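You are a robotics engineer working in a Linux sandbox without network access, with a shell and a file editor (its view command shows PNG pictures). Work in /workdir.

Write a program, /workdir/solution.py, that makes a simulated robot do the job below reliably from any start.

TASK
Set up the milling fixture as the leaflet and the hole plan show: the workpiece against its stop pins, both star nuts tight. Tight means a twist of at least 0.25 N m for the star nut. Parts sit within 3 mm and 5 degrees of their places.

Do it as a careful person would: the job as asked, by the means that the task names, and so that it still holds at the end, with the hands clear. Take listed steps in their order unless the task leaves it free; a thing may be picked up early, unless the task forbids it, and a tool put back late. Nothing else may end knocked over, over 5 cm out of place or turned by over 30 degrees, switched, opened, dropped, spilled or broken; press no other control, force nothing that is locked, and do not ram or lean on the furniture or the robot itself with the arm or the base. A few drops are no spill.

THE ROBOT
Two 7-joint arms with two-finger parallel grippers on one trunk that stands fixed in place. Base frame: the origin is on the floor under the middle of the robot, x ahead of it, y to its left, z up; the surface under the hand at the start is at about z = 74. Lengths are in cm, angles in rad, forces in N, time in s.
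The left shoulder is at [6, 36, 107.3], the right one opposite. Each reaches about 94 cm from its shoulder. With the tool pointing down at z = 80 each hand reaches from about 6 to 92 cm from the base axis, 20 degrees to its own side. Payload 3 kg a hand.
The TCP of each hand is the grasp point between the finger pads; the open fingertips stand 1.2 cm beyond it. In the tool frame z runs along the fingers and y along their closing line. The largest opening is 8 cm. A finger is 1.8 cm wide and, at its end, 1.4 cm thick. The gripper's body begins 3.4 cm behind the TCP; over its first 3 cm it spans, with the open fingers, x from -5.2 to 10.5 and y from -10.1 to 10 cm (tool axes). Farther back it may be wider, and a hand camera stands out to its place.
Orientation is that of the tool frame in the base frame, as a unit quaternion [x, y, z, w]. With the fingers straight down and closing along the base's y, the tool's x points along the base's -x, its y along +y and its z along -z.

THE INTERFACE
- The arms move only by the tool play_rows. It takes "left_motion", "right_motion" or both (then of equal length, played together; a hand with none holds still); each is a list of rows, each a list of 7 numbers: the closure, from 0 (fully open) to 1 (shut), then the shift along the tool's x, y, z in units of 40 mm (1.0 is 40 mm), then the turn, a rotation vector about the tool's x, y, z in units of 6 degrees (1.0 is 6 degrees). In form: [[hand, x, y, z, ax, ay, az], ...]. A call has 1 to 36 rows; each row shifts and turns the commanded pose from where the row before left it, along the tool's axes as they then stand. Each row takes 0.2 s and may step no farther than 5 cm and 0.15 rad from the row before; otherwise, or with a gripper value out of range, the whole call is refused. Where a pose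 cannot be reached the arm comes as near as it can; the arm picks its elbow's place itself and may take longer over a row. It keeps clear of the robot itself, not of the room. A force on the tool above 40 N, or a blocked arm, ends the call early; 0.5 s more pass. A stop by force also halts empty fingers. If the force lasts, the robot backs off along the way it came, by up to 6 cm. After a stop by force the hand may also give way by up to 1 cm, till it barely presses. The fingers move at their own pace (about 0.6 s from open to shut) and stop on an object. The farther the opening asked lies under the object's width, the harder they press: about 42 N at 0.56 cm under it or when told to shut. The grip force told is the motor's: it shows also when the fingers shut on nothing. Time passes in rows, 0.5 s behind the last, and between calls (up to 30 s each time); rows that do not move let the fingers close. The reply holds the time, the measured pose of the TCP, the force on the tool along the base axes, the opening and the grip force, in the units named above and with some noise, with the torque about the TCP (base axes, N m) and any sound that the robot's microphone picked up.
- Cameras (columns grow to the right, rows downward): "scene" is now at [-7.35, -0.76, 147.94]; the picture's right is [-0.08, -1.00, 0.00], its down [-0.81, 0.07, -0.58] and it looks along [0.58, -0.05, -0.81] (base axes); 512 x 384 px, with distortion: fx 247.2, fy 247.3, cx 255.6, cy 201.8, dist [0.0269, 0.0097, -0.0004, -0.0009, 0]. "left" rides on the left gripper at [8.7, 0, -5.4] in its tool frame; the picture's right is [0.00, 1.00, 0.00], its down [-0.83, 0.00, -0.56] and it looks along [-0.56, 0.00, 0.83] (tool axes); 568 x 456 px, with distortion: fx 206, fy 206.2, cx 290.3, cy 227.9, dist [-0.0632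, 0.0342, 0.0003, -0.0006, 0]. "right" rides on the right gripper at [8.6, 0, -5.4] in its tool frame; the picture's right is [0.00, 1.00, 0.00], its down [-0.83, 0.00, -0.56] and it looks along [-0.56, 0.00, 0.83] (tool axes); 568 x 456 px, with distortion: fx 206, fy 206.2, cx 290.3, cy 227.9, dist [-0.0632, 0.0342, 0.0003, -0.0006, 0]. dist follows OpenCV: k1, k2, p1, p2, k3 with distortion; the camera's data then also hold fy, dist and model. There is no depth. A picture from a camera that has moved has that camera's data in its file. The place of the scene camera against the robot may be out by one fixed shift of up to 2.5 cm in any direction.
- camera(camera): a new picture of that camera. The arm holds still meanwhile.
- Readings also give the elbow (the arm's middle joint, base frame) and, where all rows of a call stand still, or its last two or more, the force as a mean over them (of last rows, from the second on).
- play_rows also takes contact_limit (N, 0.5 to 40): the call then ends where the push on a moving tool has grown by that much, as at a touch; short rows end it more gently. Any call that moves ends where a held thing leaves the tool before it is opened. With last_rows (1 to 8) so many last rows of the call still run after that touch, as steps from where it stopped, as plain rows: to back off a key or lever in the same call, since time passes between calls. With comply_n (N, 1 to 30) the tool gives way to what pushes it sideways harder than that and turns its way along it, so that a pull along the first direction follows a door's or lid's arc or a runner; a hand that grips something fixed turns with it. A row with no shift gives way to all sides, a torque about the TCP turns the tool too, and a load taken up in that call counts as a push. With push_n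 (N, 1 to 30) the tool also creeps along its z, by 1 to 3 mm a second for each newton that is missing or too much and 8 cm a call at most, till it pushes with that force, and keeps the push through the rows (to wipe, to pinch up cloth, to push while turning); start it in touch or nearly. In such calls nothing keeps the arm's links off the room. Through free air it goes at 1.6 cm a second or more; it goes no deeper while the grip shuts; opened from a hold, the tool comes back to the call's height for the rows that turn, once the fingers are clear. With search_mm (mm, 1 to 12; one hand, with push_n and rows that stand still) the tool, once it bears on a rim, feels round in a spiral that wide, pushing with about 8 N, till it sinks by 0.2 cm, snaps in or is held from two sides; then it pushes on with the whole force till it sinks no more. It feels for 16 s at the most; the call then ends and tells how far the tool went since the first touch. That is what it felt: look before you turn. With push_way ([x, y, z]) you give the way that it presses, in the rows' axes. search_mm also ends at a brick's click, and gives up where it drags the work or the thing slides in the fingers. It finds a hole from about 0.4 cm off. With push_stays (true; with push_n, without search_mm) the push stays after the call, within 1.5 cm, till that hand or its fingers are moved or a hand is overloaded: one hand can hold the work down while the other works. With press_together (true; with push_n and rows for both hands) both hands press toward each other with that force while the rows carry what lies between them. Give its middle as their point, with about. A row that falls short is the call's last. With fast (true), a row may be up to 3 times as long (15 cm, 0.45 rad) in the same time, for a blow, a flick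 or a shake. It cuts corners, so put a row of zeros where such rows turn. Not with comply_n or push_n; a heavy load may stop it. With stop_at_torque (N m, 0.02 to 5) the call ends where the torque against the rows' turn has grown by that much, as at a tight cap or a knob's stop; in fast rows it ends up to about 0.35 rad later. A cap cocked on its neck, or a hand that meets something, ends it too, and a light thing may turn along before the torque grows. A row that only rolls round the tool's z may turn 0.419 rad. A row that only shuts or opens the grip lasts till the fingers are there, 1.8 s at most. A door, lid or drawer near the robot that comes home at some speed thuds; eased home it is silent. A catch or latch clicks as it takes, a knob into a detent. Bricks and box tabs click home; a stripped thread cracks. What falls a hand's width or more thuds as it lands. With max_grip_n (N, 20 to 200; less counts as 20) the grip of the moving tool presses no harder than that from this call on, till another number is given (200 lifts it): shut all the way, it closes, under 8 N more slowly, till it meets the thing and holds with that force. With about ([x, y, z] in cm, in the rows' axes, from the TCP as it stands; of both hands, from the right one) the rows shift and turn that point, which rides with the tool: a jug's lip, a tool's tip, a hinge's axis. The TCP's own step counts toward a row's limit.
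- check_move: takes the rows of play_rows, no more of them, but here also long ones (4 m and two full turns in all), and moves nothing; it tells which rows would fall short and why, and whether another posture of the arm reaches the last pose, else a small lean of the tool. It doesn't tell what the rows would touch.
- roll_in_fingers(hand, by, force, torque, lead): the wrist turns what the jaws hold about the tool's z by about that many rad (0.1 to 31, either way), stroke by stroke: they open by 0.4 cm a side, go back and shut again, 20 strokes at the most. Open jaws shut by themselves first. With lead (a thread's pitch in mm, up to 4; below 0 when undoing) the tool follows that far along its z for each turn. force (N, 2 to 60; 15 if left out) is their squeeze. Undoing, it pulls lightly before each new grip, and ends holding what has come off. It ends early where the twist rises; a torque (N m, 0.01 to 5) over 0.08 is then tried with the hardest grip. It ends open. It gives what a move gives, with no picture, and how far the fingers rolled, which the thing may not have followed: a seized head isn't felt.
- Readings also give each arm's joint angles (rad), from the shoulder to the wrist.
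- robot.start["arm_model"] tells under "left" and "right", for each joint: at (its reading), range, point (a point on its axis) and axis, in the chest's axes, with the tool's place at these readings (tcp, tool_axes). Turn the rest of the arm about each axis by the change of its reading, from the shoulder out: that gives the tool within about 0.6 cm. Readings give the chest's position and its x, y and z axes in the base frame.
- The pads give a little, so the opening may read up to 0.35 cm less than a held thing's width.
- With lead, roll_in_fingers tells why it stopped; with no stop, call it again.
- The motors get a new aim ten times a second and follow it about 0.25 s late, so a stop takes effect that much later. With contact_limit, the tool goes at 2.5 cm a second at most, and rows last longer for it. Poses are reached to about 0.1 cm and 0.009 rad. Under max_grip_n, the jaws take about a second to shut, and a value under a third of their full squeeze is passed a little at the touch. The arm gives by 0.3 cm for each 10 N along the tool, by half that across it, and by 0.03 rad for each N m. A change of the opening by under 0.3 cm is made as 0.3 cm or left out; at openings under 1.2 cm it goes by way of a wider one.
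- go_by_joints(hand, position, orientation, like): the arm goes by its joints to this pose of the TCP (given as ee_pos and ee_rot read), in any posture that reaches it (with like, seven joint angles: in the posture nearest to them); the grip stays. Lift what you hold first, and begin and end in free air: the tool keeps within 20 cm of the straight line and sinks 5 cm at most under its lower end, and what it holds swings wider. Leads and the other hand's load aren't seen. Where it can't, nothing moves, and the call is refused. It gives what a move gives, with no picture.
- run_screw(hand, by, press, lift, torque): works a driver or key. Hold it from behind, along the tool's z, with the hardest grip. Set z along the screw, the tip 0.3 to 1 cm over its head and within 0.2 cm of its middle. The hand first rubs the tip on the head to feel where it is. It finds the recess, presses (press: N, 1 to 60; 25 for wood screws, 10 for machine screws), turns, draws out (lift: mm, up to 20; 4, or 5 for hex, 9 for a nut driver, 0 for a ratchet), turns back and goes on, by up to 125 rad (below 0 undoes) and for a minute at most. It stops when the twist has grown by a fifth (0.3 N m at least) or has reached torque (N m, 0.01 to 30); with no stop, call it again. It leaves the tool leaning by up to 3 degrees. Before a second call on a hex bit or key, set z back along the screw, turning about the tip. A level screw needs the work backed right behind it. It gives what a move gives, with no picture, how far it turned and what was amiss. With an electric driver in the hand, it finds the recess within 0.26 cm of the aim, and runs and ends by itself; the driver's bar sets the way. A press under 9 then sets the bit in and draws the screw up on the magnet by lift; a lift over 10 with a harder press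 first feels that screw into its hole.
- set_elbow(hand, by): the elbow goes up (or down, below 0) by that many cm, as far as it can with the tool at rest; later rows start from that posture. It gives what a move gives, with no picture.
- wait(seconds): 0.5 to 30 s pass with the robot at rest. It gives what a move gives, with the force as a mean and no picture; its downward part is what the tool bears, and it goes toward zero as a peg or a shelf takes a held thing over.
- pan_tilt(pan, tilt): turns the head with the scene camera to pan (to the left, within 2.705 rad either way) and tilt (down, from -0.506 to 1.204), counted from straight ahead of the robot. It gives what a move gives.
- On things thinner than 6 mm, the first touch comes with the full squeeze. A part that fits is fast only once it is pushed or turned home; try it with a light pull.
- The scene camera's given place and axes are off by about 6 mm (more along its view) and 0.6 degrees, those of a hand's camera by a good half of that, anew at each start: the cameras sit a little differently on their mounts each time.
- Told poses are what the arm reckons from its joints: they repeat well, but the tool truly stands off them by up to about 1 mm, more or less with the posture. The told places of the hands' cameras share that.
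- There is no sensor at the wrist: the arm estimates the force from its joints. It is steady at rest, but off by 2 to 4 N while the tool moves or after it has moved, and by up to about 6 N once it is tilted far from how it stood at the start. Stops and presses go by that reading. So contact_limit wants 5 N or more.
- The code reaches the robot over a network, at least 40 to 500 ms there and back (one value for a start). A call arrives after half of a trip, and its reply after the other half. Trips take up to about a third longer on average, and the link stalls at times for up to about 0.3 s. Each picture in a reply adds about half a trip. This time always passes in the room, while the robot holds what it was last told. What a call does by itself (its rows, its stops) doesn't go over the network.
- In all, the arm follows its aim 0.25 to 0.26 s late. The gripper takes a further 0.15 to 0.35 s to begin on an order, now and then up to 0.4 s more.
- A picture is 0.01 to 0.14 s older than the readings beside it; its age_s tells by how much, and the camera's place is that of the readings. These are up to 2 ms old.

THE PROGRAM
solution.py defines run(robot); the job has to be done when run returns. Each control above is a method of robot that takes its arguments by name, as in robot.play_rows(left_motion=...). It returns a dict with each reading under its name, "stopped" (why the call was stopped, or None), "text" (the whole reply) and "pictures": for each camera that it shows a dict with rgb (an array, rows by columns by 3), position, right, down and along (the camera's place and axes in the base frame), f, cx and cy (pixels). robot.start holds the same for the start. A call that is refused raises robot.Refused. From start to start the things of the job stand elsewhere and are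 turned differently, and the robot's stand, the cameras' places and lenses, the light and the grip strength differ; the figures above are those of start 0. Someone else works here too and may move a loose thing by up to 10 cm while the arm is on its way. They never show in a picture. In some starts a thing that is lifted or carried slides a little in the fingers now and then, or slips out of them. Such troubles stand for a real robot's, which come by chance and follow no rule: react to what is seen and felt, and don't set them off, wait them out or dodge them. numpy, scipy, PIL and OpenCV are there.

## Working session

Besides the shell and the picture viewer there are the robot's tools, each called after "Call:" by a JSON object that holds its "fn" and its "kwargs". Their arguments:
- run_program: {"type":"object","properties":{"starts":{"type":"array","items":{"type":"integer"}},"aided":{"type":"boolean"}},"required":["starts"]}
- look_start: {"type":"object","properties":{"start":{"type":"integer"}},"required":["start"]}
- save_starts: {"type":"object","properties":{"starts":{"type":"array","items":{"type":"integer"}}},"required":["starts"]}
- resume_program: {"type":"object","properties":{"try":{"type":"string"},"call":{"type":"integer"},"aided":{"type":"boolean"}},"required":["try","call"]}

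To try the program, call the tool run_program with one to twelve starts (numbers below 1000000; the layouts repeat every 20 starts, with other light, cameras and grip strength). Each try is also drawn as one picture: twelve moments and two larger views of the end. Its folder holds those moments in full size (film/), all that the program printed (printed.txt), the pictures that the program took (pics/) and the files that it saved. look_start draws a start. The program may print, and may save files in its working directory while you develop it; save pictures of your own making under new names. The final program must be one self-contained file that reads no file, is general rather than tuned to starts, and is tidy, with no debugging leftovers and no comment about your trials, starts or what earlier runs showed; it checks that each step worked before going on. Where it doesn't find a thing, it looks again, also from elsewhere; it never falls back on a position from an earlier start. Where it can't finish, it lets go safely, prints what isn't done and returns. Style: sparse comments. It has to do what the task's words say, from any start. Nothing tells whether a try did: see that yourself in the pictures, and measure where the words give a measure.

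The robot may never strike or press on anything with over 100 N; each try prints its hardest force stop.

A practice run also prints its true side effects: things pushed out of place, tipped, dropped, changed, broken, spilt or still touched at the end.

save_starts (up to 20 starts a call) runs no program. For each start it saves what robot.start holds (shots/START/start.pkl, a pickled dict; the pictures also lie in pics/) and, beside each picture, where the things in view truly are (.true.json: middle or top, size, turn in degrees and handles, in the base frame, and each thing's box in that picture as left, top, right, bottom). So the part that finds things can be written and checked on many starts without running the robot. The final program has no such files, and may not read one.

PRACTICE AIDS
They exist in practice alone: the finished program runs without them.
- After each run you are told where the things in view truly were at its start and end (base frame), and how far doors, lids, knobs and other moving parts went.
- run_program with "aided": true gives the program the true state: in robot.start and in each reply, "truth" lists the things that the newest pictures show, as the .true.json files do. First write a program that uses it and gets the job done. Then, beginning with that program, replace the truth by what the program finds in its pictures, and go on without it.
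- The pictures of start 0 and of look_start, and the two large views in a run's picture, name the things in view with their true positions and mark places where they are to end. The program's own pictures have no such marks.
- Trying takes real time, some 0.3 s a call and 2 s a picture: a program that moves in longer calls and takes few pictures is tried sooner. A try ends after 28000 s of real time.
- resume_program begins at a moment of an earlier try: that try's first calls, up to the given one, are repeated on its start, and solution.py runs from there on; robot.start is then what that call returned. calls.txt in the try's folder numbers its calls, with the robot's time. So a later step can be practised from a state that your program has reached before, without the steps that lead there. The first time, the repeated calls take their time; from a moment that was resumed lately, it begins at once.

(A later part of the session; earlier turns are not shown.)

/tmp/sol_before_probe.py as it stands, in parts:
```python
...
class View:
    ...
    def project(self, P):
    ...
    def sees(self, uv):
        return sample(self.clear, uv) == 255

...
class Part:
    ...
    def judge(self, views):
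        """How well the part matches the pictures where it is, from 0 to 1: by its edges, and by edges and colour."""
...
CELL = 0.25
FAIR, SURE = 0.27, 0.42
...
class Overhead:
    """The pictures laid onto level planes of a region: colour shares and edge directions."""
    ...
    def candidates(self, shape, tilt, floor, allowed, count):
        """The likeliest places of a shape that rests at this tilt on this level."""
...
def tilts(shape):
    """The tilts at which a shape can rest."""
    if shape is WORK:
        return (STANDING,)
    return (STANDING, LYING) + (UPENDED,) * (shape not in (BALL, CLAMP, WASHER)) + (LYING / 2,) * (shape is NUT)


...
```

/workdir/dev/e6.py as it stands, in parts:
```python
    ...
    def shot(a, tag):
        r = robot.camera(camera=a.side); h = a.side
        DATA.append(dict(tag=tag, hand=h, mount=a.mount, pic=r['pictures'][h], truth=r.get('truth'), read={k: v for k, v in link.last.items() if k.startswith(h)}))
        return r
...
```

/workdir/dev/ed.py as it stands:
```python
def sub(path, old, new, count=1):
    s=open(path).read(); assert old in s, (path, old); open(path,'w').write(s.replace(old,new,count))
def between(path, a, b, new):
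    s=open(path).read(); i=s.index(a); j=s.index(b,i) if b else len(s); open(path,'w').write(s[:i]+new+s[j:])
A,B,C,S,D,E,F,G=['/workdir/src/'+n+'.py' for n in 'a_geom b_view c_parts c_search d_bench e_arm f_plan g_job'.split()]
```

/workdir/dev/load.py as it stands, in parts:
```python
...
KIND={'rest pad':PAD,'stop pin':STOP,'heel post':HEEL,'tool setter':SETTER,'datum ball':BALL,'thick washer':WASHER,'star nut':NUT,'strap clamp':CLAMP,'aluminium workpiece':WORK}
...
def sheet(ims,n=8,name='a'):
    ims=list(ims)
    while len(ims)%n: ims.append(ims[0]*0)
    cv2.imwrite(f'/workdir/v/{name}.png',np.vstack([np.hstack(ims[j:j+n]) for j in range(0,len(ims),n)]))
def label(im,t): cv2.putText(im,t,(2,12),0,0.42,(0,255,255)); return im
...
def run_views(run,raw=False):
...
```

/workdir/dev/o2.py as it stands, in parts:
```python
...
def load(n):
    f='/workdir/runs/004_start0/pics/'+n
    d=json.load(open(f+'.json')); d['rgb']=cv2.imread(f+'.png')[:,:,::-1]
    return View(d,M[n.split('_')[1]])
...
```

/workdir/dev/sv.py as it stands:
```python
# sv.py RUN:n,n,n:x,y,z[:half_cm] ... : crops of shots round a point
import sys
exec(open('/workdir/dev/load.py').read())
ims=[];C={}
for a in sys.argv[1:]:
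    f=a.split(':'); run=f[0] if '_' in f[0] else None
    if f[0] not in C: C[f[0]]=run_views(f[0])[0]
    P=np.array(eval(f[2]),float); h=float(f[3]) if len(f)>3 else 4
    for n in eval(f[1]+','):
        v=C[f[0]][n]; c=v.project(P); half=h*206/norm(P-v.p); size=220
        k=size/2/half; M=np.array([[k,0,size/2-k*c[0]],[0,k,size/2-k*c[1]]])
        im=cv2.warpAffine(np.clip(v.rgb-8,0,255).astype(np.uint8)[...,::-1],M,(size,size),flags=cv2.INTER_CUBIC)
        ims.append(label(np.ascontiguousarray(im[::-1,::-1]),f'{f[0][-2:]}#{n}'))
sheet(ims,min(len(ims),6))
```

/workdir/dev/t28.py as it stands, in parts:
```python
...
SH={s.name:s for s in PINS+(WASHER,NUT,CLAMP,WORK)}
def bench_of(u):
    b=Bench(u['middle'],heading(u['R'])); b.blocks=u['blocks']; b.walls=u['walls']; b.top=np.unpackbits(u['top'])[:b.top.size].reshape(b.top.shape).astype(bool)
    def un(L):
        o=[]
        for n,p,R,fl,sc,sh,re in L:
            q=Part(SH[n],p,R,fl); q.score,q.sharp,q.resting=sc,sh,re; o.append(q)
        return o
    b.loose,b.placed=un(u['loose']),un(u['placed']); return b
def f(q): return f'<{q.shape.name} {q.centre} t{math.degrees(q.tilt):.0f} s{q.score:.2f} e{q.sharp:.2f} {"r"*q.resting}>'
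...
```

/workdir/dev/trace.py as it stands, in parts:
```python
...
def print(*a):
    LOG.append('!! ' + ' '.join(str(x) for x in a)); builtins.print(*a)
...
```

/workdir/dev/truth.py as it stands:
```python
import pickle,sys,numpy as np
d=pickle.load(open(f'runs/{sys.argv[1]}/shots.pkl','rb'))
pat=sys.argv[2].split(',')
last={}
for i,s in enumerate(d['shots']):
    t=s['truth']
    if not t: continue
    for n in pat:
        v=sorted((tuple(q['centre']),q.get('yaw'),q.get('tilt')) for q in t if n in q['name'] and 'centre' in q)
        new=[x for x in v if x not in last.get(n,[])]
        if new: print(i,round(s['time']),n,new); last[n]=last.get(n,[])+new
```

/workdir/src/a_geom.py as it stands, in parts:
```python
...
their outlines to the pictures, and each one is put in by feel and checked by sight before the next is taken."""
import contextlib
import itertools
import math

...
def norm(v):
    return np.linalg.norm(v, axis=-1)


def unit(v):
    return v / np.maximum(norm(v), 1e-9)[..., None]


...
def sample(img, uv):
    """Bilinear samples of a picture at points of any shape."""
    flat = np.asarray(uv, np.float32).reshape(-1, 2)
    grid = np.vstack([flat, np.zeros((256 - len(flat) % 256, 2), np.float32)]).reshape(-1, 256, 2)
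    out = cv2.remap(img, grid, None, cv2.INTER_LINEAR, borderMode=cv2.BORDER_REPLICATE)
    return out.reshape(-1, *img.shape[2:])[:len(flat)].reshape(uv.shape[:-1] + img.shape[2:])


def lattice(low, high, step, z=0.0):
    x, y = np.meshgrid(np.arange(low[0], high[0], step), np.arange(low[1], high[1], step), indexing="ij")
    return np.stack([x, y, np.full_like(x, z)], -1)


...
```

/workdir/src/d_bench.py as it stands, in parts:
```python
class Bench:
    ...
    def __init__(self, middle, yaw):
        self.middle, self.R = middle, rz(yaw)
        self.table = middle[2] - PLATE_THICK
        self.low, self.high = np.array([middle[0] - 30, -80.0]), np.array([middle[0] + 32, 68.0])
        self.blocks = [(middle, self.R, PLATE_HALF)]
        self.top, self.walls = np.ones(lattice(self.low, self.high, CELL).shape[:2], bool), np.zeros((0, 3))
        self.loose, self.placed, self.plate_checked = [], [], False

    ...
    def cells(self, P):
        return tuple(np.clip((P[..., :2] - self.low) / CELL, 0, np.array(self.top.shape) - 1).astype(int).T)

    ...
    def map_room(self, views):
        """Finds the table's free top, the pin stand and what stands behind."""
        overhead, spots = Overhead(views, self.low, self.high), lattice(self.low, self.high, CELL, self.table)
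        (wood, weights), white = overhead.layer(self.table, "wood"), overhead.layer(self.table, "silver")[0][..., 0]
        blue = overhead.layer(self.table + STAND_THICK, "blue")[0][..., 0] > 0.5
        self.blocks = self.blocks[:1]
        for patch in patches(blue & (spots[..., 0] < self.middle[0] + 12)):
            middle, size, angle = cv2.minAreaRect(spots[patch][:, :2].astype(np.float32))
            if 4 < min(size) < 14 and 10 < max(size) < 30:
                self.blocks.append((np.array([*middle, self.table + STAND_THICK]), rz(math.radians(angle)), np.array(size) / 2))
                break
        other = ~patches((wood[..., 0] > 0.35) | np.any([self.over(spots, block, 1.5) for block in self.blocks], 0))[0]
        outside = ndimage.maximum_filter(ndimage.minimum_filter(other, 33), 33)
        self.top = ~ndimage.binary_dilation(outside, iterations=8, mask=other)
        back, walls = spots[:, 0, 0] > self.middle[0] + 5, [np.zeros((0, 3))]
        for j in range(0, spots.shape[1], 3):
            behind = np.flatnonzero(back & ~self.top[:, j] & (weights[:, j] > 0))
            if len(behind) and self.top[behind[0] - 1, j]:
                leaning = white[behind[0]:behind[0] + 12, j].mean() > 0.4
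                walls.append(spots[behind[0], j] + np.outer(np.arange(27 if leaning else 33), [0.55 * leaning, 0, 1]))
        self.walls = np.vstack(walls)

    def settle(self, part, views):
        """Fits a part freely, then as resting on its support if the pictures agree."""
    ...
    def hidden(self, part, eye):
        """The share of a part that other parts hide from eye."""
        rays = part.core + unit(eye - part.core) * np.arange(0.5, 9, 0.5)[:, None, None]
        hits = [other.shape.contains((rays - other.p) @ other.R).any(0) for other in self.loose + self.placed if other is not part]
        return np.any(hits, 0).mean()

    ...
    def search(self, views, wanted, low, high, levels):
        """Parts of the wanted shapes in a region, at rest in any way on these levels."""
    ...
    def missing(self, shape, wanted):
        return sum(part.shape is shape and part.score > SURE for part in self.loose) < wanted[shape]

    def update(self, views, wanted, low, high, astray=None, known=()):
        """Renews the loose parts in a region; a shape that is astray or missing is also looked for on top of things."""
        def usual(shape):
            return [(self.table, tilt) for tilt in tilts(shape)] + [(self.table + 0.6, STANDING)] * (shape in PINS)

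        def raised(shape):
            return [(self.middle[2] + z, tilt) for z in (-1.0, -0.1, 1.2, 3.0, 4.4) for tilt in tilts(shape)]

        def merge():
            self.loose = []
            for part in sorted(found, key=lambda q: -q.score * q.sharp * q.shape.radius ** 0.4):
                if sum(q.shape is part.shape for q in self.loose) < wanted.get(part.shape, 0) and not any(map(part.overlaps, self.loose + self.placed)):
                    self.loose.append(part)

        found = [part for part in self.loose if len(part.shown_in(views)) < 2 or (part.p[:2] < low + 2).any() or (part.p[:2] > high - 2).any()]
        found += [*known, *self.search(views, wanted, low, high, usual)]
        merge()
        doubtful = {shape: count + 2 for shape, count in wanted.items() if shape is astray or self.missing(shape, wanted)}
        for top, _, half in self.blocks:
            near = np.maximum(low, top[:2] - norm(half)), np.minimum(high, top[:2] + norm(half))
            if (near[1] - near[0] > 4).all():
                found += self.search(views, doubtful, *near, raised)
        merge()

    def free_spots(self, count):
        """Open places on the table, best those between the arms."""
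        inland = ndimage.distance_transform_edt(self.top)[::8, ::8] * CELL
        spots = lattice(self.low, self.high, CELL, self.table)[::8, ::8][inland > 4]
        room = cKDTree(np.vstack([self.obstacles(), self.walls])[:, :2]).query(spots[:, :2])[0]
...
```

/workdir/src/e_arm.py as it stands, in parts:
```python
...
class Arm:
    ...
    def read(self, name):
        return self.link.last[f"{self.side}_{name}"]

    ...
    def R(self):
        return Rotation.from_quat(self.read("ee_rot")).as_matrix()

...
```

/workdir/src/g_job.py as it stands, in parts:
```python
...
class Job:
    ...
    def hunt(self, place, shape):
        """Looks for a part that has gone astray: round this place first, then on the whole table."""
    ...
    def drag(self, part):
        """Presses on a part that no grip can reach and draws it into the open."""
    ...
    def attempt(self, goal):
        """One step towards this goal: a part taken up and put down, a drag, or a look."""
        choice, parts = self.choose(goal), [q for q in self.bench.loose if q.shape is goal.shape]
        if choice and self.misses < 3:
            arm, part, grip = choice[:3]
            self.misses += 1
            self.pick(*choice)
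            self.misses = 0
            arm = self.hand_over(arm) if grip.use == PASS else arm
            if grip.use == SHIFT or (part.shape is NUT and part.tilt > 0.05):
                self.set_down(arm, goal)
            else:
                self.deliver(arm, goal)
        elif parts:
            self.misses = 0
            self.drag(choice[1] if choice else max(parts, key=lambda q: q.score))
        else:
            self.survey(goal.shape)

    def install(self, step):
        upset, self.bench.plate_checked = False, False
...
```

View /workdir/v/a.png

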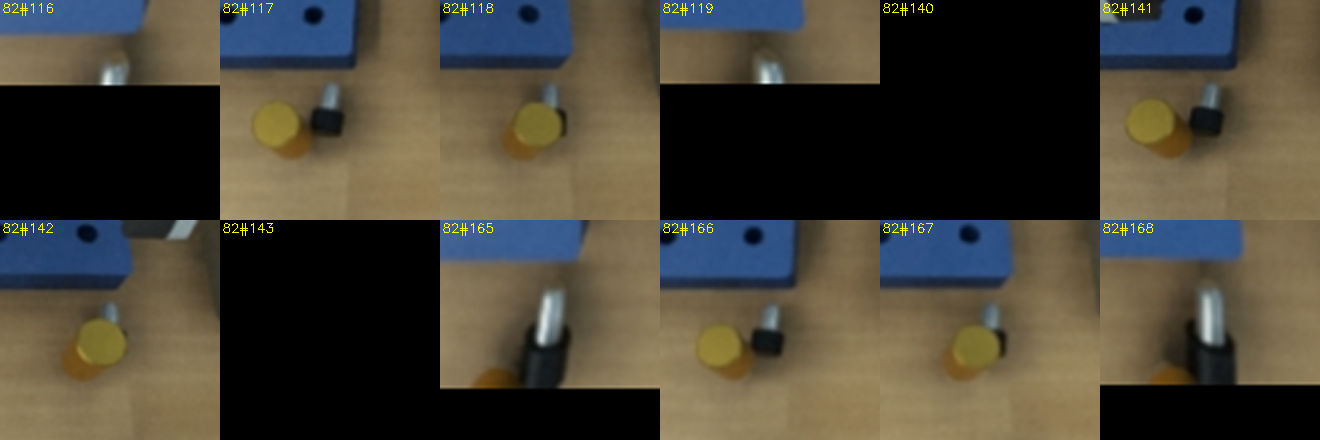

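```bash
cd /workdir && cat dev/t28.py; cat dev/t30.py | head -50; cat dev/t33.py
```

```text
exec(open('/workdir/dev/load.py').read())
SH={s.name:s for s in PINS+(WASHER,NUT,CLAMP,WORK)}
def bench_of(u):
    b=Bench(u['middle'],heading(u['R'])); b.blocks=u['blocks']; b.walls=u['walls']; b.top=np.unpackbits(u['top'])[:b.top.size].reshape(b.top.shape).astype(bool)
    def un(L):
        o=[]
        for n,p,R,fl,sc,sh,re in L:
            q=Part(SH[n],p,R,fl); q.score,q.sharp,q.resting=sc,sh,re; o.append(q)
        return o
    b.loose,b.placed=un(u['loose']),un(u['placed']); return b
def f(q): return f'<{q.shape.name} {q.centre} t{math.degrees(q.tilt):.0f} s{q.score:.2f} e{q.sharp:.2f} {"r"*q.resting}>'
if __name__=='__main__':
    V,S=run_views(sys.argv[1]); u=S['updates'][int(sys.argv[2])]; b=bench_of(u); vs=[V[i] for i in u['views']]; sh=SH[u['astray']]
    print(u['views'])
    o=Overhead(vs,np.maximum(u['low'],b.low),np.minimum(u['high'],b.high))
    for t in tilts(sh):
        for g in o.candidates(sh,t,b.table,lambda xy:True,4):
            q=b.settle(g,vs); print(round(t,2),g.centre,f(q),[round(float(q.judge([v])[1]),2) for v in vs])
# all hypotheses near true fallen parts in hunts: rank by several keys
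exec(open('/workdir/dev/t28.py').read().split("if __name__")[0])
out=[]
for run in sorted(os.path.basename(os.path.dirname(p)) for pat in sys.argv[1:] for p in glob.glob(f'/workdir/runs/{pat}*/shots.pkl')):
    V,S=run_views(run)
    for n,u in enumerate(S['updates']):
        if not u['astray'] or len(u['views'])>8 or SH[u['astray']] in (CLAMP,WORK,WASHER): continue
        b=bench_of(u); vs=[V[i] for i in u['views']]; sh=SH[u['astray']]
        T={}
        for v in vs:
            for t in v.shot['truth'] or []:
                if KIND.get(t['name']) is sh: T[tuple(np.round(np.array(t['centre'])/1.5))]=t
        T=[t for t in T.values() if (np.array(t['centre'][:2])>u['low']+2).all() and (np.array(t['centre'][:2])<u['high']-2).all() and not any(norm(q.centre-t['centre'])<1.5 for q in b.placed)]
        for t in T:
            c=np.array(t['centre']); lv=b.support(c)
            def levels(s): return [(lv-(0.1 if lv>b.table else 0),k) for k in tilts(s)]+[(b.table+0.6,STANDING)]
            F=[q for q in b.search(vs,{sh:1},c[:2]-6,c[:2]+6,levels) if norm(q.centre-c)<2.5]
            out.append((run,n,sh.name,t['tilt'],[(math.degrees(q.tilt),q.score,q.sharp,norm(q.p+q.R[:,2]*sh.height/2-c)) for q in F]))
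        for i in u['views']: list.__setitem__(V,i,None) if False else None
    del V
pickle.dump(out,open(f'/tmp/t30_{sys.argv[1]}.pkl','wb'))
# replay the first survey of runs, compare with truth
exec(open('/workdir/dev/t28.py').read().split("if __name__")[0])
for run in sys.argv[1:]:
    V,S=run_views(run); u=S['updates'][0]; b=bench_of(u); vs=[V[i] for i in u['views']]
    T={}
    for v in vs:
        for t in v.shot['truth'] or []:
            if t['name'] in KIND: T[(t['name'],)+tuple(np.round(np.array(t['centre'])/1.5))]=t
    t0=time.process_time()
    b.update(vs,{SH[k]:n for k,n in u['wanted'].items()},u['low'],u['high'])
    bad=[f(q) for q in b.loose if q.tilt>0.1 or min([norm(q.p+q.R[:,2]*q.shape.height/2-t['centre']) for t in T.values() if KIND[t['name']] is q.shape]+[9])>0.6]
    print(run,len(b.loose),len(T),'cpu',round(time.process_time()-t0),'min score',round(min(q.score for q in b.loose),2),bad,flush=True)
    del V
```

```bash
cd /workdir && cat > dev/t35.py <<'E'
# candidates near a point in an update, with and without hidden views
exec(open('/workdir/dev/t28.py').read().split("if __name__")[0])
V,S=run_views(sys.argv[1]); P=np.array(eval(sys.argv[2]),float)
for n,u in enumerate(S['updates']):
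    if not u['astray'] or n<int(sys.argv[3]) or not ((P[:2]>u['low']).all() and (P[:2]<u['high']).all()): continue
    b=bench_of(u); vs=[V[i] for i in u['views']]; sh=SH[u['astray']]
    print('update',n,len(vs), [f(q) for q in b.loose if norm(q.centre-P)<5], 'top', b.top[b.cells(P)])
    o=Overhead(vs,np.maximum(u['low'],b.low),np.minimum(u['high'],b.high))
    for t in tilts(sh):
        for k,g in enumerate(o.candidates(sh,t,b.table,lambda xy:True,12)):
            if norm(g.centre-P)<2:
                q=b.settle(g,vs); print('  ',k,round(t,2),g.centre,f(q),[(v.n,round(float(q.judge([v])[1]),2),round(b.hidden(q,v.p),2)) for v in q.views])
E
python3 dev/t35.py 028_start182 45.7,21.4,74.9 6
```

```text
update 7 20 [] top True
update 9 20 ['<heel post [43.93 23.09 77.05] t0 s0.67 e0.76 r>'] top True
update 11 20 ['<heel post [43.91 23.08 77.03] t0 s0.65 e0.75 r>'] top True
   21 1.29 [44.78 21.25 75.05] <rest pad [44.91 21.5  74.91] t90 s0.48 e0.63 r> [(166, 0.52, np.float64(0.0)), (167, 0.0, np.float64(0.59)), (165, 0.53, np.float64(0.0)), (168, 0.49, np.float64(0.0)), (163, 0.58, np.float64(0.0))]
update 13 20 ['<heel post [43.91 23.08 77.05] t0 s0.65 e0.73 r>'] top True
update 15 20 ['<heel post [43.92 23.07 77.05] t0 s0.68 e0.77 r>'] top True
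```

```bash
cd /workdir && cat src/b_view.py
```

```text
# Brightness, red against green and blue against green, as logarithms relative to the table's wood: (low, high).
COLOURS = {
    "wood": ((-0.9, 0.5), (-0.14, 0.14), (-0.18, 0.12)),
    "black": ((-4.0, -0.55), (-0.45, 0.0), (0.05, 0.65)),
    "silver": ((-0.35, 2.0), (-0.42, -0.06), (0.18, 0.55)),
    "gold": ((-0.9, 0.5), (-0.15, 0.2), (-1.2, -0.26)),
    "red": ((-1.5, 0.3), (0.5, 1.6), (0.08, 0.6)),
    "orange": ((-1.3, 0.3), (0.26, 1.1), (-1.0, -0.02)),
    "green": ((-1.5, 0.3), (-1.8, -0.36), (-0.6, 0.12)),
    "blue": ((-1.5, 0.3), (-1.2, -0.45), (0.62, 1.6)),
}
GLARE = 252.0
TONES = np.array([[1 / 3, 1, 0], [1 / 3, -1, -1], [1 / 3, 0, 1]], np.float32)


class View:
    """One picture with its camera; mount is the correction of the told camera pose."""

    def __init__(self, pic, mount=np.zeros(6)):
        self.rgb = cv2.GaussianBlur(np.asarray(pic["rgb"], np.float32) + 8, (0, 0), 0.6)
        self.told_p = np.array(pic["position"], float)
        self.told_R = Rotation.from_matrix(np.array([pic["right"], pic["down"], pic["along"]], float).T).as_matrix()
        self.focal = np.array([pic["f"], pic.get("fy", pic["f"])])
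        self.centre = np.array([pic["cx"], pic["cy"]])
        self.dist = np.array(pic.get("dist", np.zeros(5)), float)
        self.clear = np.zeros(self.rgb.shape[:2], np.uint8)
        self.clear[4:-4, 4:-4] = 255
        self.wood = np.zeros(3)
        self.set_mount(mount)

    def set_mount(self, mount):
        self.p = self.told_p + self.told_R @ mount[:3]
        self.R = self.told_R @ rot(mount[3:6])

    def project(self, P):
        q = (P - self.p) @ self.R
        z = np.maximum(q[..., 2], 0.3)
        x, y = q[..., 0] / z, q[..., 1] / z
        r = np.minimum(x * x + y * y, 9.0)
        k1, k2, p1, p2, k3 = self.dist
        g = 1 + r * (k1 + r * (k2 + r * k3))
        u = x * g + 2 * p1 * x * y + p2 * (r + 2 * x * x)
        v = y * g + 2 * p2 * x * y + p1 * (r + 2 * y * y)
        return np.stack([u, v], -1) * self.focal + self.centre

    def sees(self, uv):
        return sample(self.clear, uv) == 255

    def scale(self, P):
        """Pixels for each cm at a point."""
        return self.focal[0] / max((P - self.p) @ self.R[:, 2], 3.0)

    def mask_hand(self, p, R, width):
        """Blanks out the camera's own gripper."""
        w = width / 2
        pad = corners((-0.9, w + 0.1, -0.5), (0.9, w + 1.5, TIP - 0.15))
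        finger = np.vstack([corners((-0.9, w + 0.1, -0.5), (0.9, w + 1.6, -0.5)), corners((-1.1, w + 0.3, -3.4), (1.1, w + 2.7, -2.3))])
        for block in (pad, pad * [1, -1, 1], finger, finger * [1, -1, 1]):
            cv2.fillConvexPoly(self.clear, cv2.convexHull(self.project(p + block @ R.T).round().astype(np.int32)), 0)
        self.clear[int(self.project(p + R @ [2.1, 0, -3.2])[1]):] = 0

    def tone(self, uv):
        return np.log(sample(self.rgb, uv)) @ TONES

    def match(self, uv, colour):
        """How well these pixels match a colour, from 0 to 1."""
        rgb, (low, high) = sample(self.rgb, uv), np.transpose(COLOURS[colour])
        tone, glare = np.log(rgb) @ TONES - self.wood, (rgb[..., 2] > GLARE) & (rgb[..., 0] > 0.6 * GLARE)
        return np.where(glare, colour == "silver", np.clip((np.minimum(tone - low, high - tone) * [4, 10, 10]).min(-1) + 0.7, 0, 1))


def wood_tone(views, middle, yaw):
    """The median tone of the table round the plate."""
    spots = lattice(-PLATE_HALF - 9, PLATE_HALF + 9, 1.0, -PLATE_THICK)
    spots = middle + spots[(np.abs(spots[..., :2]) > PLATE_HALF + 3).any(-1)] @ rz(yaw).T
    return np.median(np.vstack([v.tone(uv)[v.sees(uv)] for v in views for uv in [v.project(spots)]]), axis=0)


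def find_grid(view, z, least=30):
    """Rough middle and turn of the hole grid."""
    spots = lattice((20, -45), (95, 45), 1 / 6, z)
    uv = view.project(spots)
    grey = sample(np.log(view.rgb).mean(-1), uv)
    dark = cv2.morphologyEx(grey, cv2.MORPH_CLOSE, cv2.getStructuringElement(cv2.MORPH_ELLIPSE, (11, 11))) - grey
    dark = cv2.GaussianBlur(dark, (0, 0), 1.5) * view.sees(uv)
    pts = spots[(dark == ndimage.maximum_filter(dark, 9)) & (dark > 0.2)][:, :2]
    if len(pts) < least:
        return None
    best = (least - 1, None, None)
    for i, j in cKDTree(pts).query_pairs(1.1 * PITCH):
        d = pts[j] - pts[i]
        q = (pts - pts[i]) @ rz(wrap(math.atan2(d[1], d[0]), math.pi / 2))[:2, :2] / PITCH
        k = np.round(q)
        A = np.c_[k, np.ones(len(k))]
        on = (np.abs(q - k).max(1) < 0.2) & (np.abs(k).max(1) <= 2)
        if norm(d) < 0.9 * PITCH or on.sum() < 12:
            continue
        for _ in range(3):
            M = np.linalg.lstsq(A[on], pts[on], rcond=None)[0]
            on = (norm(A @ M - pts) < 0.45) & (np.abs(k).max(1) <= 8)
        votes = np.zeros((17, 17))
        votes[k[on, 0].astype(int) + 8, k[on, 1].astype(int) + 8] = 1
        for shape, along in (((5, 9), 1), ((9, 5), 0)):
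            total = ndimage.uniform_filter(votes, shape, mode="constant") * len(GRID)
            a, b = np.unravel_index(total.argmax(), total.shape)
            if total[a, b] > best[0] + 0.5:
                best = (total[a, b], np.array([a - 8, b - 8, 1]) @ M, math.atan2(M[along, 1], M[along, 0]))
    if best[1] is None:
        return None
    middle, yaw = np.append(best[1], z), best[2]
    stripe = np.array([[u, -8.35, 0] for u in range(-12, 13, 2)])
    blue = [np.median(view.tone(view.project(middle + stripe @ rz(a).T))[:, 2]) for a in (yaw, yaw + math.pi)]
    return middle, wrap(yaw + math.pi * (blue[1] < blue[0]))


def hole_centres(view, middle, R, reach):
    """Indices and pixels of the holes whose rims are clean circles."""
    a = np.linspace(0, 2 * math.pi, 32, endpoint=False)
    spokes = np.stack([np.cos(a), np.sin(a), 0 * a], -1)
    A = np.c_[spokes[:, :2], np.ones(len(a))]
    grey, centre = view.rgb.mean(-1), GRID.copy()
    for span in (reach, 0.25, 0.2):
        r = np.linspace(max(HOLE_R - span, 0.05), HOLE_R + span, 31)
        uv = view.project(middle + (centre[:, None, None] + spokes[None, :, None] * r[:, None]) @ R.T)
        profile = sample(grey, uv)
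        rise = np.maximum(np.diff(profile, axis=-1), 0) ** 2 + 1e-6
        edge = (rise * (r[1:] + r[:-1]) / 2).sum(-1) / rise.sum(-1)
        fit = edge @ np.linalg.pinv(A).T
        centre[:, :2] += fit[:, :2]
    step = np.log(profile[..., -3:].mean(-1) / profile[..., :3].mean(-1))
    good = ((edge - fit @ A.T).std(1) < 0.035) & (step.min(1) > 0.15) & (np.abs(fit[:, 2] - HOLE_R) < 0.1) & view.sees(uv).all((1, 2))
    return np.flatnonzero(good), view.project(middle + centre[good] @ R.T)


def calibrate(views, z):
    """Bundle adjustment on the holes: the camera's mount, and the plate's middle and turn."""
    def misfit(x):
        for view in views:
            view.set_mount(x[:6])
        errors = [(v.project(x[6:9] + GRID[k] @ rz(x[9]).T) - uv).ravel() for v, (k, uv) in zip(views, holes)]
        return np.concatenate(errors + [x[:6] / [2, 2, 2, 0.03, 0.03, 0.03]])

    for view in views:
        view.set_mount(np.zeros(6))
    grids = [find_grid(view, z) for view in views]
    found = list(filter(None, grids))
    if len(found) < 3:
        return None
    middle, yaw = min(found, key=lambda a: sum(norm(a[0] - b[0]) + 5 * abs(wrap(a[1] - b[1])) for b in found))
    holes = []
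    for view, grid in zip(views, grids):
        own, turn = grid or (middle, yaw)
        holes.append(hole_centres(view, middle + wrap(own - middle, PITCH), rz(yaw + wrap(turn - yaw, math.pi / 2)), 0.4))
    x = np.r_[np.zeros(6), middle, yaw]
    for _ in range(3):
        x = least_squares(misfit, x, loss="soft_l1", f_scale=0.5).x
        errors = misfit(x)
        holes = [hole_centres(view, x[6:9], rz(x[9]), 0.3) for view in views]
    if sum(len(k) > 12 for k, _ in holes) < 3 or np.median(np.abs(errors)) > 0.5 or norm(x[:3]) > 2.0:
        return None
    return x[:6], x[6:9], x[9]
```

```bash
cd /workdir && python3 - <<'E'
exec(open('dev/ed.py').read())
sub(A,'import contextlib\n','import contextlib\nimport copy\n')
sub(B,'''    def mask_hand(self, p, R, width):''','''    def blank(self, points):
        cv2.fillConvexPoly(self.clear, cv2.convexHull(self.project(points).round().astype(np.int32)), 0)

    def without(self, parts):
        """A copy in which these parts are blanked out."""
        view = copy.copy(self)
        view.clear = self.clear.copy()
        for part in parts:
            view.blank(part.cloud)
        return view

    def mask_hand(self, p, R, width):''')
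sub(B,'''            cv2.fillConvexPoly(self.clear, cv2.convexHull(self.project(p + block @ R.T).round().astype(np.int32)), 0)
''','''            self.blank(p + block @ R.T)
''')
sub(D,'''                found += self.search(views, doubtful, *near, raised)
        merge()
''','''                found += self.search(views, doubtful, *near, raised)
        merge()
        if astray and self.missing(astray, wanted):
            in_the_way = self.placed + [part for part in self.loose if part.score > SURE]
            found += self.search([view.without(in_the_way) for view in views], {astray: 5}, low, high, usual)
            merge()
''')
E
cat > dev/t36.py <<'E'
# replay astray updates; print the astray parts found and the truth
exec(open('/workdir/dev/t28.py').read().split("if __name__")[0])
run=sys.argv[1]; V,S=run_views(run)
for n in eval(sys.argv[2]+','):
    u=S['updates'][n]
    if not u['astray']: continue
    b=bench_of(u); vs=[V[i] for i in u['views']]; sh=SH[u['astray']]
    T={tuple(t['centre']) for v in vs for t in v.shot['truth'] or [] if KIND.get(t['name']) is sh}
    t0=time.process_time()
    if len(vs)>8 and len(sys.argv)>3: b.map_room(vs)
    b.update(vs,{SH[k]:c for k,c in u['wanted'].items()},u['low'],u['high'],sh)
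    print(n,len(vs),sh.name,[f(q) for q in b.loose if q.shape is sh],'truth',sorted(T),'cpu',round(time.process_time()-t0),flush=True)
E
python3 dev/t36.py 028_start182 7,9,11,13,15
```

```text
7 20 rest pad ['<rest pad [44.97 21.52 74.91] t90 s0.69 e0.72 r>'] truth [(45.7, 21.4, 74.9), (52.5, 0.0, 76.0), (55.5, 6.0, 76.0)] cpu 43
9 20 rest pad ['<rest pad [44.94 21.53 74.9 ] t90 s0.67 e0.71 r>'] truth [(45.7, 21.4, 74.9), (52.5, 0.0, 76.0), (55.5, 6.0, 76.0)] cpu 42
11 20 rest pad ['<rest pad [44.91 21.51 74.92] t90 s0.69 e0.72 r>'] truth [(45.7, 21.4, 74.9), (52.5, 0.0, 76.0), (55.5, 6.0, 76.0)] cpu 41
13 20 rest pad ['<rest pad [44.91 21.52 74.9 ] t90 s0.67 e0.71 r>'] truth [(45.7, 21.4, 74.9), (52.5, 0.0, 76.0), (55.5, 6.0, 76.0)] cpu 42
15 20 rest pad ['<rest pad [44.95 21.54 74.91] t90 s0.70 e0.73 r>'] truth [(45.7, 21.4, 74.9), (52.5, 0.0, 76.0), (55.5, 6.0, 76.0)] cpu 41
```

```bash
cd /workdir && python3 dev/truth.py 028_start184 "stop pin"; awk '{ if ($0 ~ /^          </ && index($0, "stop pin")==0) next; print }' runs/028_start184/log.txt | grep -v "go_by\|swing_to\|  slide\|  drift" | awk '/install \(stop pin/{on=1} on' | cut -c1-190 | sed 's/(#[0-9 #]*\(#[0-9]*\))/(..\1)/' | tail -75 | head -60
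```

```text
0 7 stop pin [((26.6, 30.5, 75.9), 151.0, 0), ((40.7, 22.2, 76.4), -90.0, 0), ((55.1, 28.3, 75.9), -38.0, 0)]
39 200 stop pin [((55.1, 28.4, 75.9), -38.0, 0)]
40 204 stop pin [((42.4, 4.0, 83.9), -68.0, 0)]
41 208 stop pin [((42.5, 4.2, 78.7), -68.0, 0)]
42 219 stop pin [((42.5, 4.0, 76.6), -68.0, 0)]
45 230 stop pin [((40.7, 22.3, 76.5), -90.0, 1)]
46 234 stop pin [((48.4, 1.0, 80.7), -105.0, 1)]
47 236 stop pin [((48.5, 1.1, 78.7), -105.0, 1)]
48 244 stop pin [((48.5, 1.0, 76.6), -105.0, 0)]
51 254 stop pin [((26.7, 30.6, 75.9), 152.0, 0)]
52 264 stop pin [((30.6, -1.3, 75.1), -109.0, 90), ((42.5, 4.0, 76.6), -67.0, 0)]
62 313 stop pin [((30.7, -1.1, 75.0), -109.0, 89)]
63 317 stop pin [((37.5, 0.5, 86.9), -158.0, 44)]
66 342 stop pin [((37.5, 0.5, 86.8), -158.0, 44)]
67 353 stop pin [((64.5, 0.5, 75.1), -170.0, 90)]
125 638 stop pin [((64.6, -0.2, 75.0), -176.0, 90)]
 377.3   update (..#74) (stop pin) 
          <stop pin [60.89 -18.45 83.05] t176 h-180 s0.32 e0.35>
 377.3 > survey stop pin
 444.9   update (..#94) (stop pin) 
          <stop pin [36.86 -0.68 76.21] t0 h-1 s0.32 e0.36r>
 444.9 > pick right <stop pin [36.86 -0.68 76.21] t0 h-1 s0.32 e0.36r> grip([0.00 0.00 4.10] c0.10 u0) <stop pin [36.86 -0.68 76.21] t0 h0 s0.00 e0.00> 3.00
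 482.7   track (#95) None
!! the stop pin is not where it was; trying again
 483.8 > hunt [36.94 -0.55 88.51] stop pin
 523.8   follow_plate [45.50 -4.89 76.21] -1.57
 523.8   update (..#103) (stop pin) 
 523.8 > survey stop pin
 594.1   update (..#123) (stop pin) 
          <stop pin [65.15 -2.70 75.04] t90 h-171 s0.47 e0.53r>
 594.1 > pick left <stop pin [65.15 -2.70 75.04] t90 h-171 s0.47 e0.53r> grip([-0.45 -1.95 0.85] c0.48 u2) <stop pin [65.15 -2.70 75.04] t90 h9 s0.00 e0.00> 0.39
 624.8   track (#124) <stop pin [65.12 -2.65 75.04] t90 h-170 s0.58 e0.68r>
 631.1      play_rows left {contact_limit:7.00} (64.22 -0.86 76.28) (-0.10 0.80 0.60) w 4.56 stopped in row 6 (left hand): the force on the tool changed 
 632.4      play_rows left {contact_limit:7.00} (64.23 -0.87 76.26) (-0.50 0.10 0.60) w 4.56 stopped in row 2 (left hand): the force on the tool changed 
!! the hand met something on its way; trying again
 633.6 > hunt [64.23 -0.84 76.25] stop pin
 647.1   update (..#128) (stop pin) 
          <stop pin [61.77 -12.93 84.39] t174 h-179 s0.40 e0.43>
 647.1 > survey stop pin
 723.3   update (..#148) (stop pin) 
          <stop pin [61.77 -12.93 84.39] t174 h-179 s0.40 e0.43>
 723.3 > pick right <stop pin [61.77 -12.93 84.39] t174 h-179 s0.40 e0.43> grip([0.00 0.00 -0.05] c0.00 u1) <stop pin [61.77 -12.93 84.39] t174 h179 s0.00 e0.00> 3.00
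 756.0   track (#149) None
!! the stop pin is not where it was; trying again
 757.1 > hunt [61.72 -12.89 92.31] stop pin
 769.5   update (..#153) (stop pin) 
          <stop pin [47.34 0.09 81.91] t93 h143 s0.29 e0.38>
 769.5 > survey stop pin
 851.8   update (..#173) (stop pin) 
          <stop pin [36.88 -0.71 76.22] t0 h-1 s0.34 e0.37r>
 851.8 > drag <stop pin [36.88 -0.71 76.22] t0 h-1 s0.34 e0.37r>
 895.0 > hunt [37.71 -0.85 84.69] stop pin
 934.8   follow_plate [45.50 -4.89 76.21] -1.57
 934.8   update (..#181) (stop pin) 
 934.8 > survey stop pin
1021.8   update (..#201) (stop pin) 
          <stop pin [37.39 -17.30 77.25] t90 h-0 s0.38 e0.39r>
1021.8 > pick right <stop pin [37.39 -17.30 77.25] t90 h-0 s0.38 e0.39r> grip([0.30 0.00 0.40] c-0.40 u1) <stop pin [37.39 -17.30 77.25] t90 h-90 s0.00 e0.00> 0.94
1058.9   track (#202) None
!! the stop pin is not where it was; trying again
1060.0 > hunt [37.37 -17.03 85.61] stop pin
1106.2   follow_plate [45.50 -4.89 76.21] -1.57
1106.2   update (..#210) (stop pin) 
          <stop pin [45.18 -14.30 77.25] t90 h141 s0.28 e0.29r>
Traceback (most recent call last):
  File "solution.py", line 1707, in __work
    try: _work(self)
         ~~~~~^^^^^^
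  File "solution.py", line 1600, in work
    self.install(self.todo[0])
    ~~~~~~~~~~~~^^^^^^^^^^^^^^
  File "solution.py", line 1646, in g
    r = f(self, *a, **k)
  File "solution.py", line 1588, in install
    self.recover(goal)
    ~~~~~~~~~~~~^^^^^^
```

```bash
cd /workdir && cat > dev/t37.py <<'E'
# draw top mask and walls over the overhead picture for some updates
exec(open('/workdir/dev/t28.py').read().split("if __name__")[0])
run=sys.argv[1]; V,S=run_views(run); ims=[]
for n in eval(sys.argv[2]+','):
    u=S['updates'][n]; b=bench_of(u); vs=[V[i] for i in u['views']]
    if len(sys.argv)>3: b.map_room(vs)
    spots=lattice(b.low,b.high,CELL,b.table); tot=np.zeros(spots.shape,np.float32); W=np.zeros(spots.shape[:2]+(1,),np.float32)
    for v in vs:
        uv=v.project(spots); w=(v.sees(uv)*unit(v.p-spots)[...,2]**4)[...,None]; tot+=w*sample(v.rgb,uv); W+=w
    im=np.clip(tot/(W+1e-3),0,255).astype(np.uint8)[...,::-1].copy()
    edge=b.top^ndimage.binary_erosion(b.top); im[edge]=(0,0,255)
    for p in b.walls[b.walls[:,2]<b.table+.1]: im[b.cells(p)]=(0,255,0)
    ims.append(label(cv2.resize(np.ascontiguousarray(im[::-1,::-1]),None,fx=1.5,fy=1.5),f'u{n}'))
sheet(ims,1)
E
python3 - <<'E'
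import pickle
S=pickle.load(open('/workdir/runs/028_start184/shots.pkl','rb'))
print([(n,len(u['views'])) for n,u in enumerate(S['updates'])])
E
python3 dev/t37.py 028_start184 0,3,5
```

```text
[(0, 18), (1, 8), (2, 8), (3, 20), (4, 8), (5, 20), (6, 4), (7, 20), (8, 4), (9, 20), (10, 8), (11, 20), (12, 8)]
```

View /workdir/v/a.png

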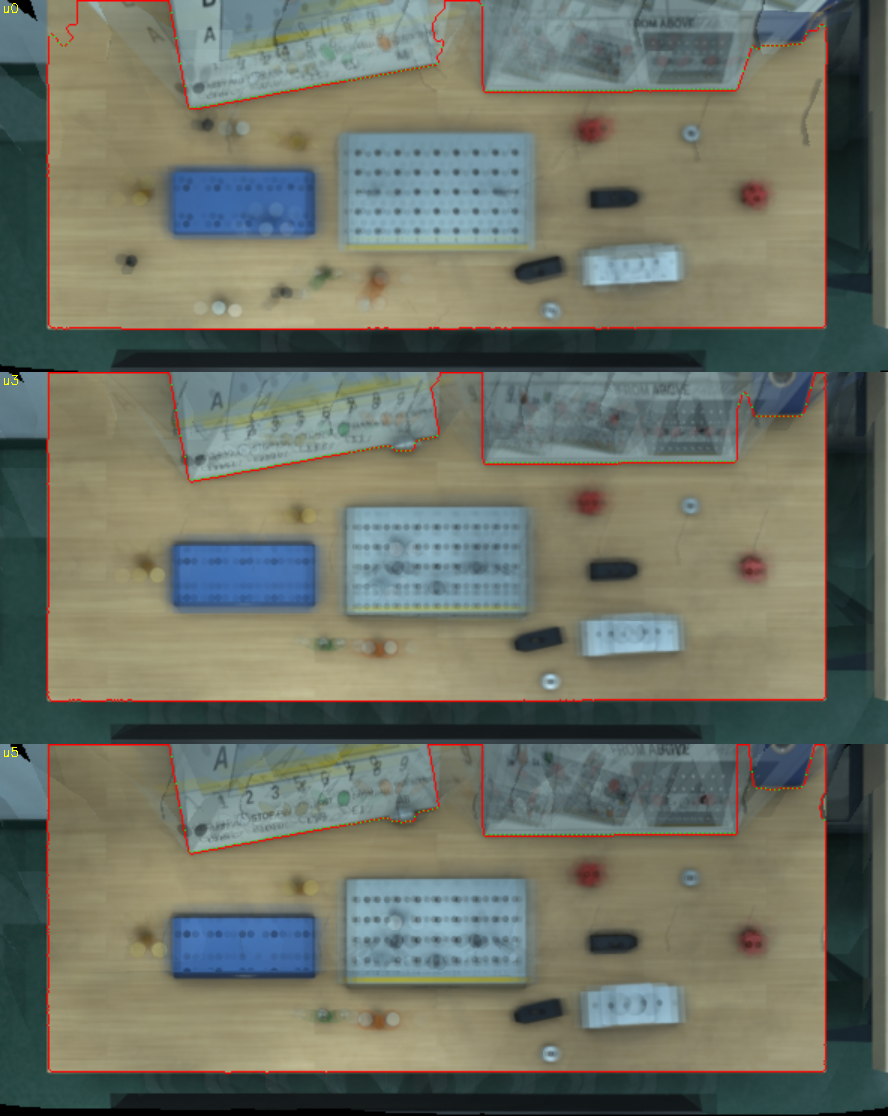

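```bash
cd /workdir && python3 - <<'E'
exec(open('dev/ed.py').read())
sub(D,'self.top, self.walls = np.ones(lattice','self.top, self.walls = np.zeros(lattice')
sub(D,'self.top = ~ndimage.binary_dilation','self.top |= ~ndimage.binary_dilation')
sub(G,'''        elif parts:
            self.misses = 0
            self.drag(choice[1] if choice else max(parts, key=lambda q: q.score))
''','''        elif parts:
            self.misses, part = 0, choice[1] if choice else max(parts, key=lambda q: q.score)
            if part.score > SURE:
                self.drag(part)
            else:
                self.hunt(part.centre, part.shape)
''')
E
sed -i 's/    if len(vs)>8 and len(sys.argv)>3: b.map_room(vs)/    if len(sys.argv)>3:\n        b0=bench_of(S["updates"][0]); b.top,b.walls=b0.top,b0.walls\n        if len(vs)>8: b.map_room(vs)/' dev/t36.py
(python3 dev/t36.py 028_start184 3,6,7 m > /tmp/a1 &  python3 dev/t36.py 028_start184 5,9,11 m > /tmp/a2; wait); cat /tmp/a1 /tmp/a2; nproc; python3 dev/sv.py 028_start184:124,125,126,127,128:64.6,-0.2,75:4
```

```text
3 20 stop pin ['<stop pin [64.74 -0.12 75.04] t90 s0.47 e0.52 r>'] truth [(42.5, 4.0, 76.6), (48.5, 1.0, 76.6), (64.5, 0.5, 75.1)] cpu 30
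6 4 stop pin ['<stop pin [ 62.06 -12.93  81.71] t174 s0.40 e0.43 >'] truth [(42.5, 4.0, 76.6), (48.5, 1.0, 76.6), (64.6, -0.2, 75.0)] cpu 8
7 20 stop pin ['<stop pin [65.49 -0.62 75.06] t90 s0.37 e0.40 r>'] truth [(42.5, 4.0, 76.6), (48.5, 1.0, 76.6), (64.6, -0.2, 75.0)] cpu 33
5 20 stop pin ['<stop pin [64.71 -0.15 75.04] t90 s0.49 e0.55 r>'] truth [(42.5, 4.0, 76.6), (48.5, 1.0, 76.6), (64.5, 0.5, 75.1)] cpu 29
9 20 stop pin ['<stop pin [64.69 -0.75 75.02] t90 s0.46 e0.48 r>'] truth [(42.5, 4.0, 76.6), (48.5, 1.0, 76.6), (64.6, -0.2, 75.0)] cpu 30
11 20 stop pin ['<stop pin [64.71 -0.73 75.03] t90 s0.47 e0.52 r>'] truth [(42.5, 4.0, 76.6), (48.5, 1.0, 76.6), (64.6, -0.2, 75.0)] cpu 28
2
```

View /workdir/v/a.png

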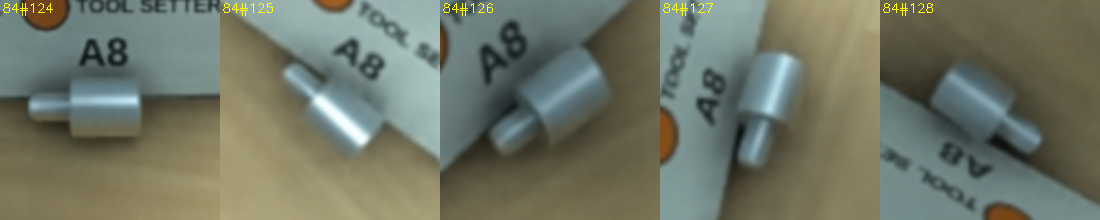

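```bash
cd /workdir && cat > dev/t38.py <<'E'
exec(open('/workdir/dev/t28.py').read().split("if __name__")[0])
V,S=run_views(sys.argv[1]); P=np.array(eval(sys.argv[2]),float); ims=[]
for n in eval(sys.argv[3]+','):
    u=S['updates'][n]
    b=bench_of(u); b.top=bench_of(S['updates'][0]).top; vs=[V[i] for i in u['views']]; sh=SH[u['astray']]
    print('update',n,len(vs), [f(q) for q in b.loose if norm(q.centre-P)<5], 'top', b.top[b.cells(P)])
    o=Overhead(vs,np.maximum(u['low'],b.low),np.minimum(u['high'],b.high))
    for t in tilts(sh):
        for k,g in enumerate(o.candidates(sh,t,b.table,lambda xy:b.top[b.cells(xy)],12)):
            if norm(g.centre-P)<2:
                q=b.settle(g,vs); print('  ',k,round(t,2),g.centre,g.R[:,2],f(q),q.R[:,2],[(v.n,round(float(q.judge([v])[1]),2)) for v in q.views])
E
python3 dev/t38.py 028_start184 64.6,-0.7,75 6,5,7
```

```text
update 6 4 ['<stop pin [64.71 -0.03 75.04] t90 s0.47 e0.53 r>'] top True
   2 0.0 [64.73 -0.84 76.71] [0. 0. 1.] <stop pin [64.69 -0.78 76.71] t0 s0.27 e0.36 r> [-0. -0.  1.] [(128, 0.2), (125, 0.35), (127, 0.25), (126, 0.21)]
   0 1.57 [65.23 -0.84 75.05] [ 0.31 -0.95  0.  ] <stop pin [65.29 -0.74 75.05] t90 s0.32 e0.47 r> [ 0.2  -0.98  0.  ] [(128, 0.2), (127, 0.34), (125, 0.36), (126, 0.2)]
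   1 1.57 [64.48 -1.09 75.05] [-0.59  0.81  0.  ] <stop pin [64.55 -1.04 75.04] t90 s0.23 e0.26 r> [-0.49  0.87  0.  ] [(128, 0.22), (125, 0.18), (127, 0.19), (126, 0.21)]
   2 1.57 [64.73  0.41 75.05] [0. 1. 0.] <stop pin [64.67  0.54 75.05] t90 s0.24 e0.35 r> [ 0.07  1.   -0.  ] [(128, 0.17), (127, 0.19), (125, 0.14), (126, 0.28)]
   7 1.57 [65.23  0.66 75.05] [ 0.31 -0.95  0.  ] <stop pin [65.38  0.69 75.05] t90 s0.22 e0.34 r> [ 0.36 -0.93  0.  ] [(128, 0.18), (127, 0.2), (125, 0.19), (126, 0.14)]
   26 1.57 [64.98 -0.84 75.05] [-0.95 -0.31  0.  ] <stop pin [64.94 -0.79 75.6 ] t89 s0.28 e0.40 > [-0.96 -0.29  0.01] [(128, 0.22), (127, 0.24), (125, 0.26), (126, 0.21)]
   1 3.14 [64.73 -0.84 75.21] [ 0.  0. -1.] <stop pin [64.89 -0.91 75.21] t180 s0.31 e0.38 r> [-0.  0. -1.] [(128, 0.3), (127, 0.33), (125, 0.29), (126, 0.21)]
update 5 20 [] top True
   0 1.57 [65.    0.   75.05] [ 0.31 -0.95  0.  ] <stop pin [64.71 -0.15 75.04] t90 s0.49 e0.55 r> [ 0.17 -0.99  0.  ] [(115, 0.51), (105, 0.46), (106, 0.28), (119, 0.46)]
   1 1.57 [64.75  0.   75.05] [-0.31  0.95  0.  ] <stop pin [64.71 -0.03 75.04] t90 s0.47 e0.53 r> [-0.16  0.99 -0.  ] [(115, 0.42), (105, 0.42), (106, 0.32), (119, 0.46)]
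   1 3.14 [64.   -0.25 75.21] [ 0.  0. -1.] <stop pin [64.11 -0.34 75.2 ] t180 s0.27 e0.31 r> [ 0. -0. -1.] [(115, 0.33), (105, 0.34), (106, 0.23), (119, 0.13)]
update 7 20 [] top True
   0 1.57 [65.25 -0.75 75.05] [ 0.31 -0.95  0.  ] <stop pin [65.49 -0.62 75.06] t90 s0.37 e0.40 r> [ 0.3  -0.95 -0.  ] [(130, 0.29), (140, 0.3), (131, 0.4), (141, 0.24), (134, 0.37)]
   1 1.57 [65.5   0.   75.05] [0. 1. 0.] <stop pin [65.52 -0.01 75.05] t90 s0.30 e0.36 r> [-0.02  1.   -0.  ] [(130, 0.11), (140, 0.2), (131, 0.27), (141, 0.29), (134, 0.39)]
   2 1.57 [65.    1.   75.05] [0. 1. 0.] <stop pin [64.94  1.02 75.05] t90 s0.24 e0.27 r> [-0.02  1.   -0.  ] [(130, 0.14), (140, 0.19), (131, 0.29), (141, 0.09), (134, 0.3)]
   0 3.14 [64.   -0.75 75.21] [ 0.  0. -1.] <stop pin [64.03 -0.66 75.2 ] t180 s0.29 e0.32 r> [ 0. -0. -1.] [(130, 0.32), (140, 0.34), (131, 0.3), (141, 0.26), (134, 0.13)]
```

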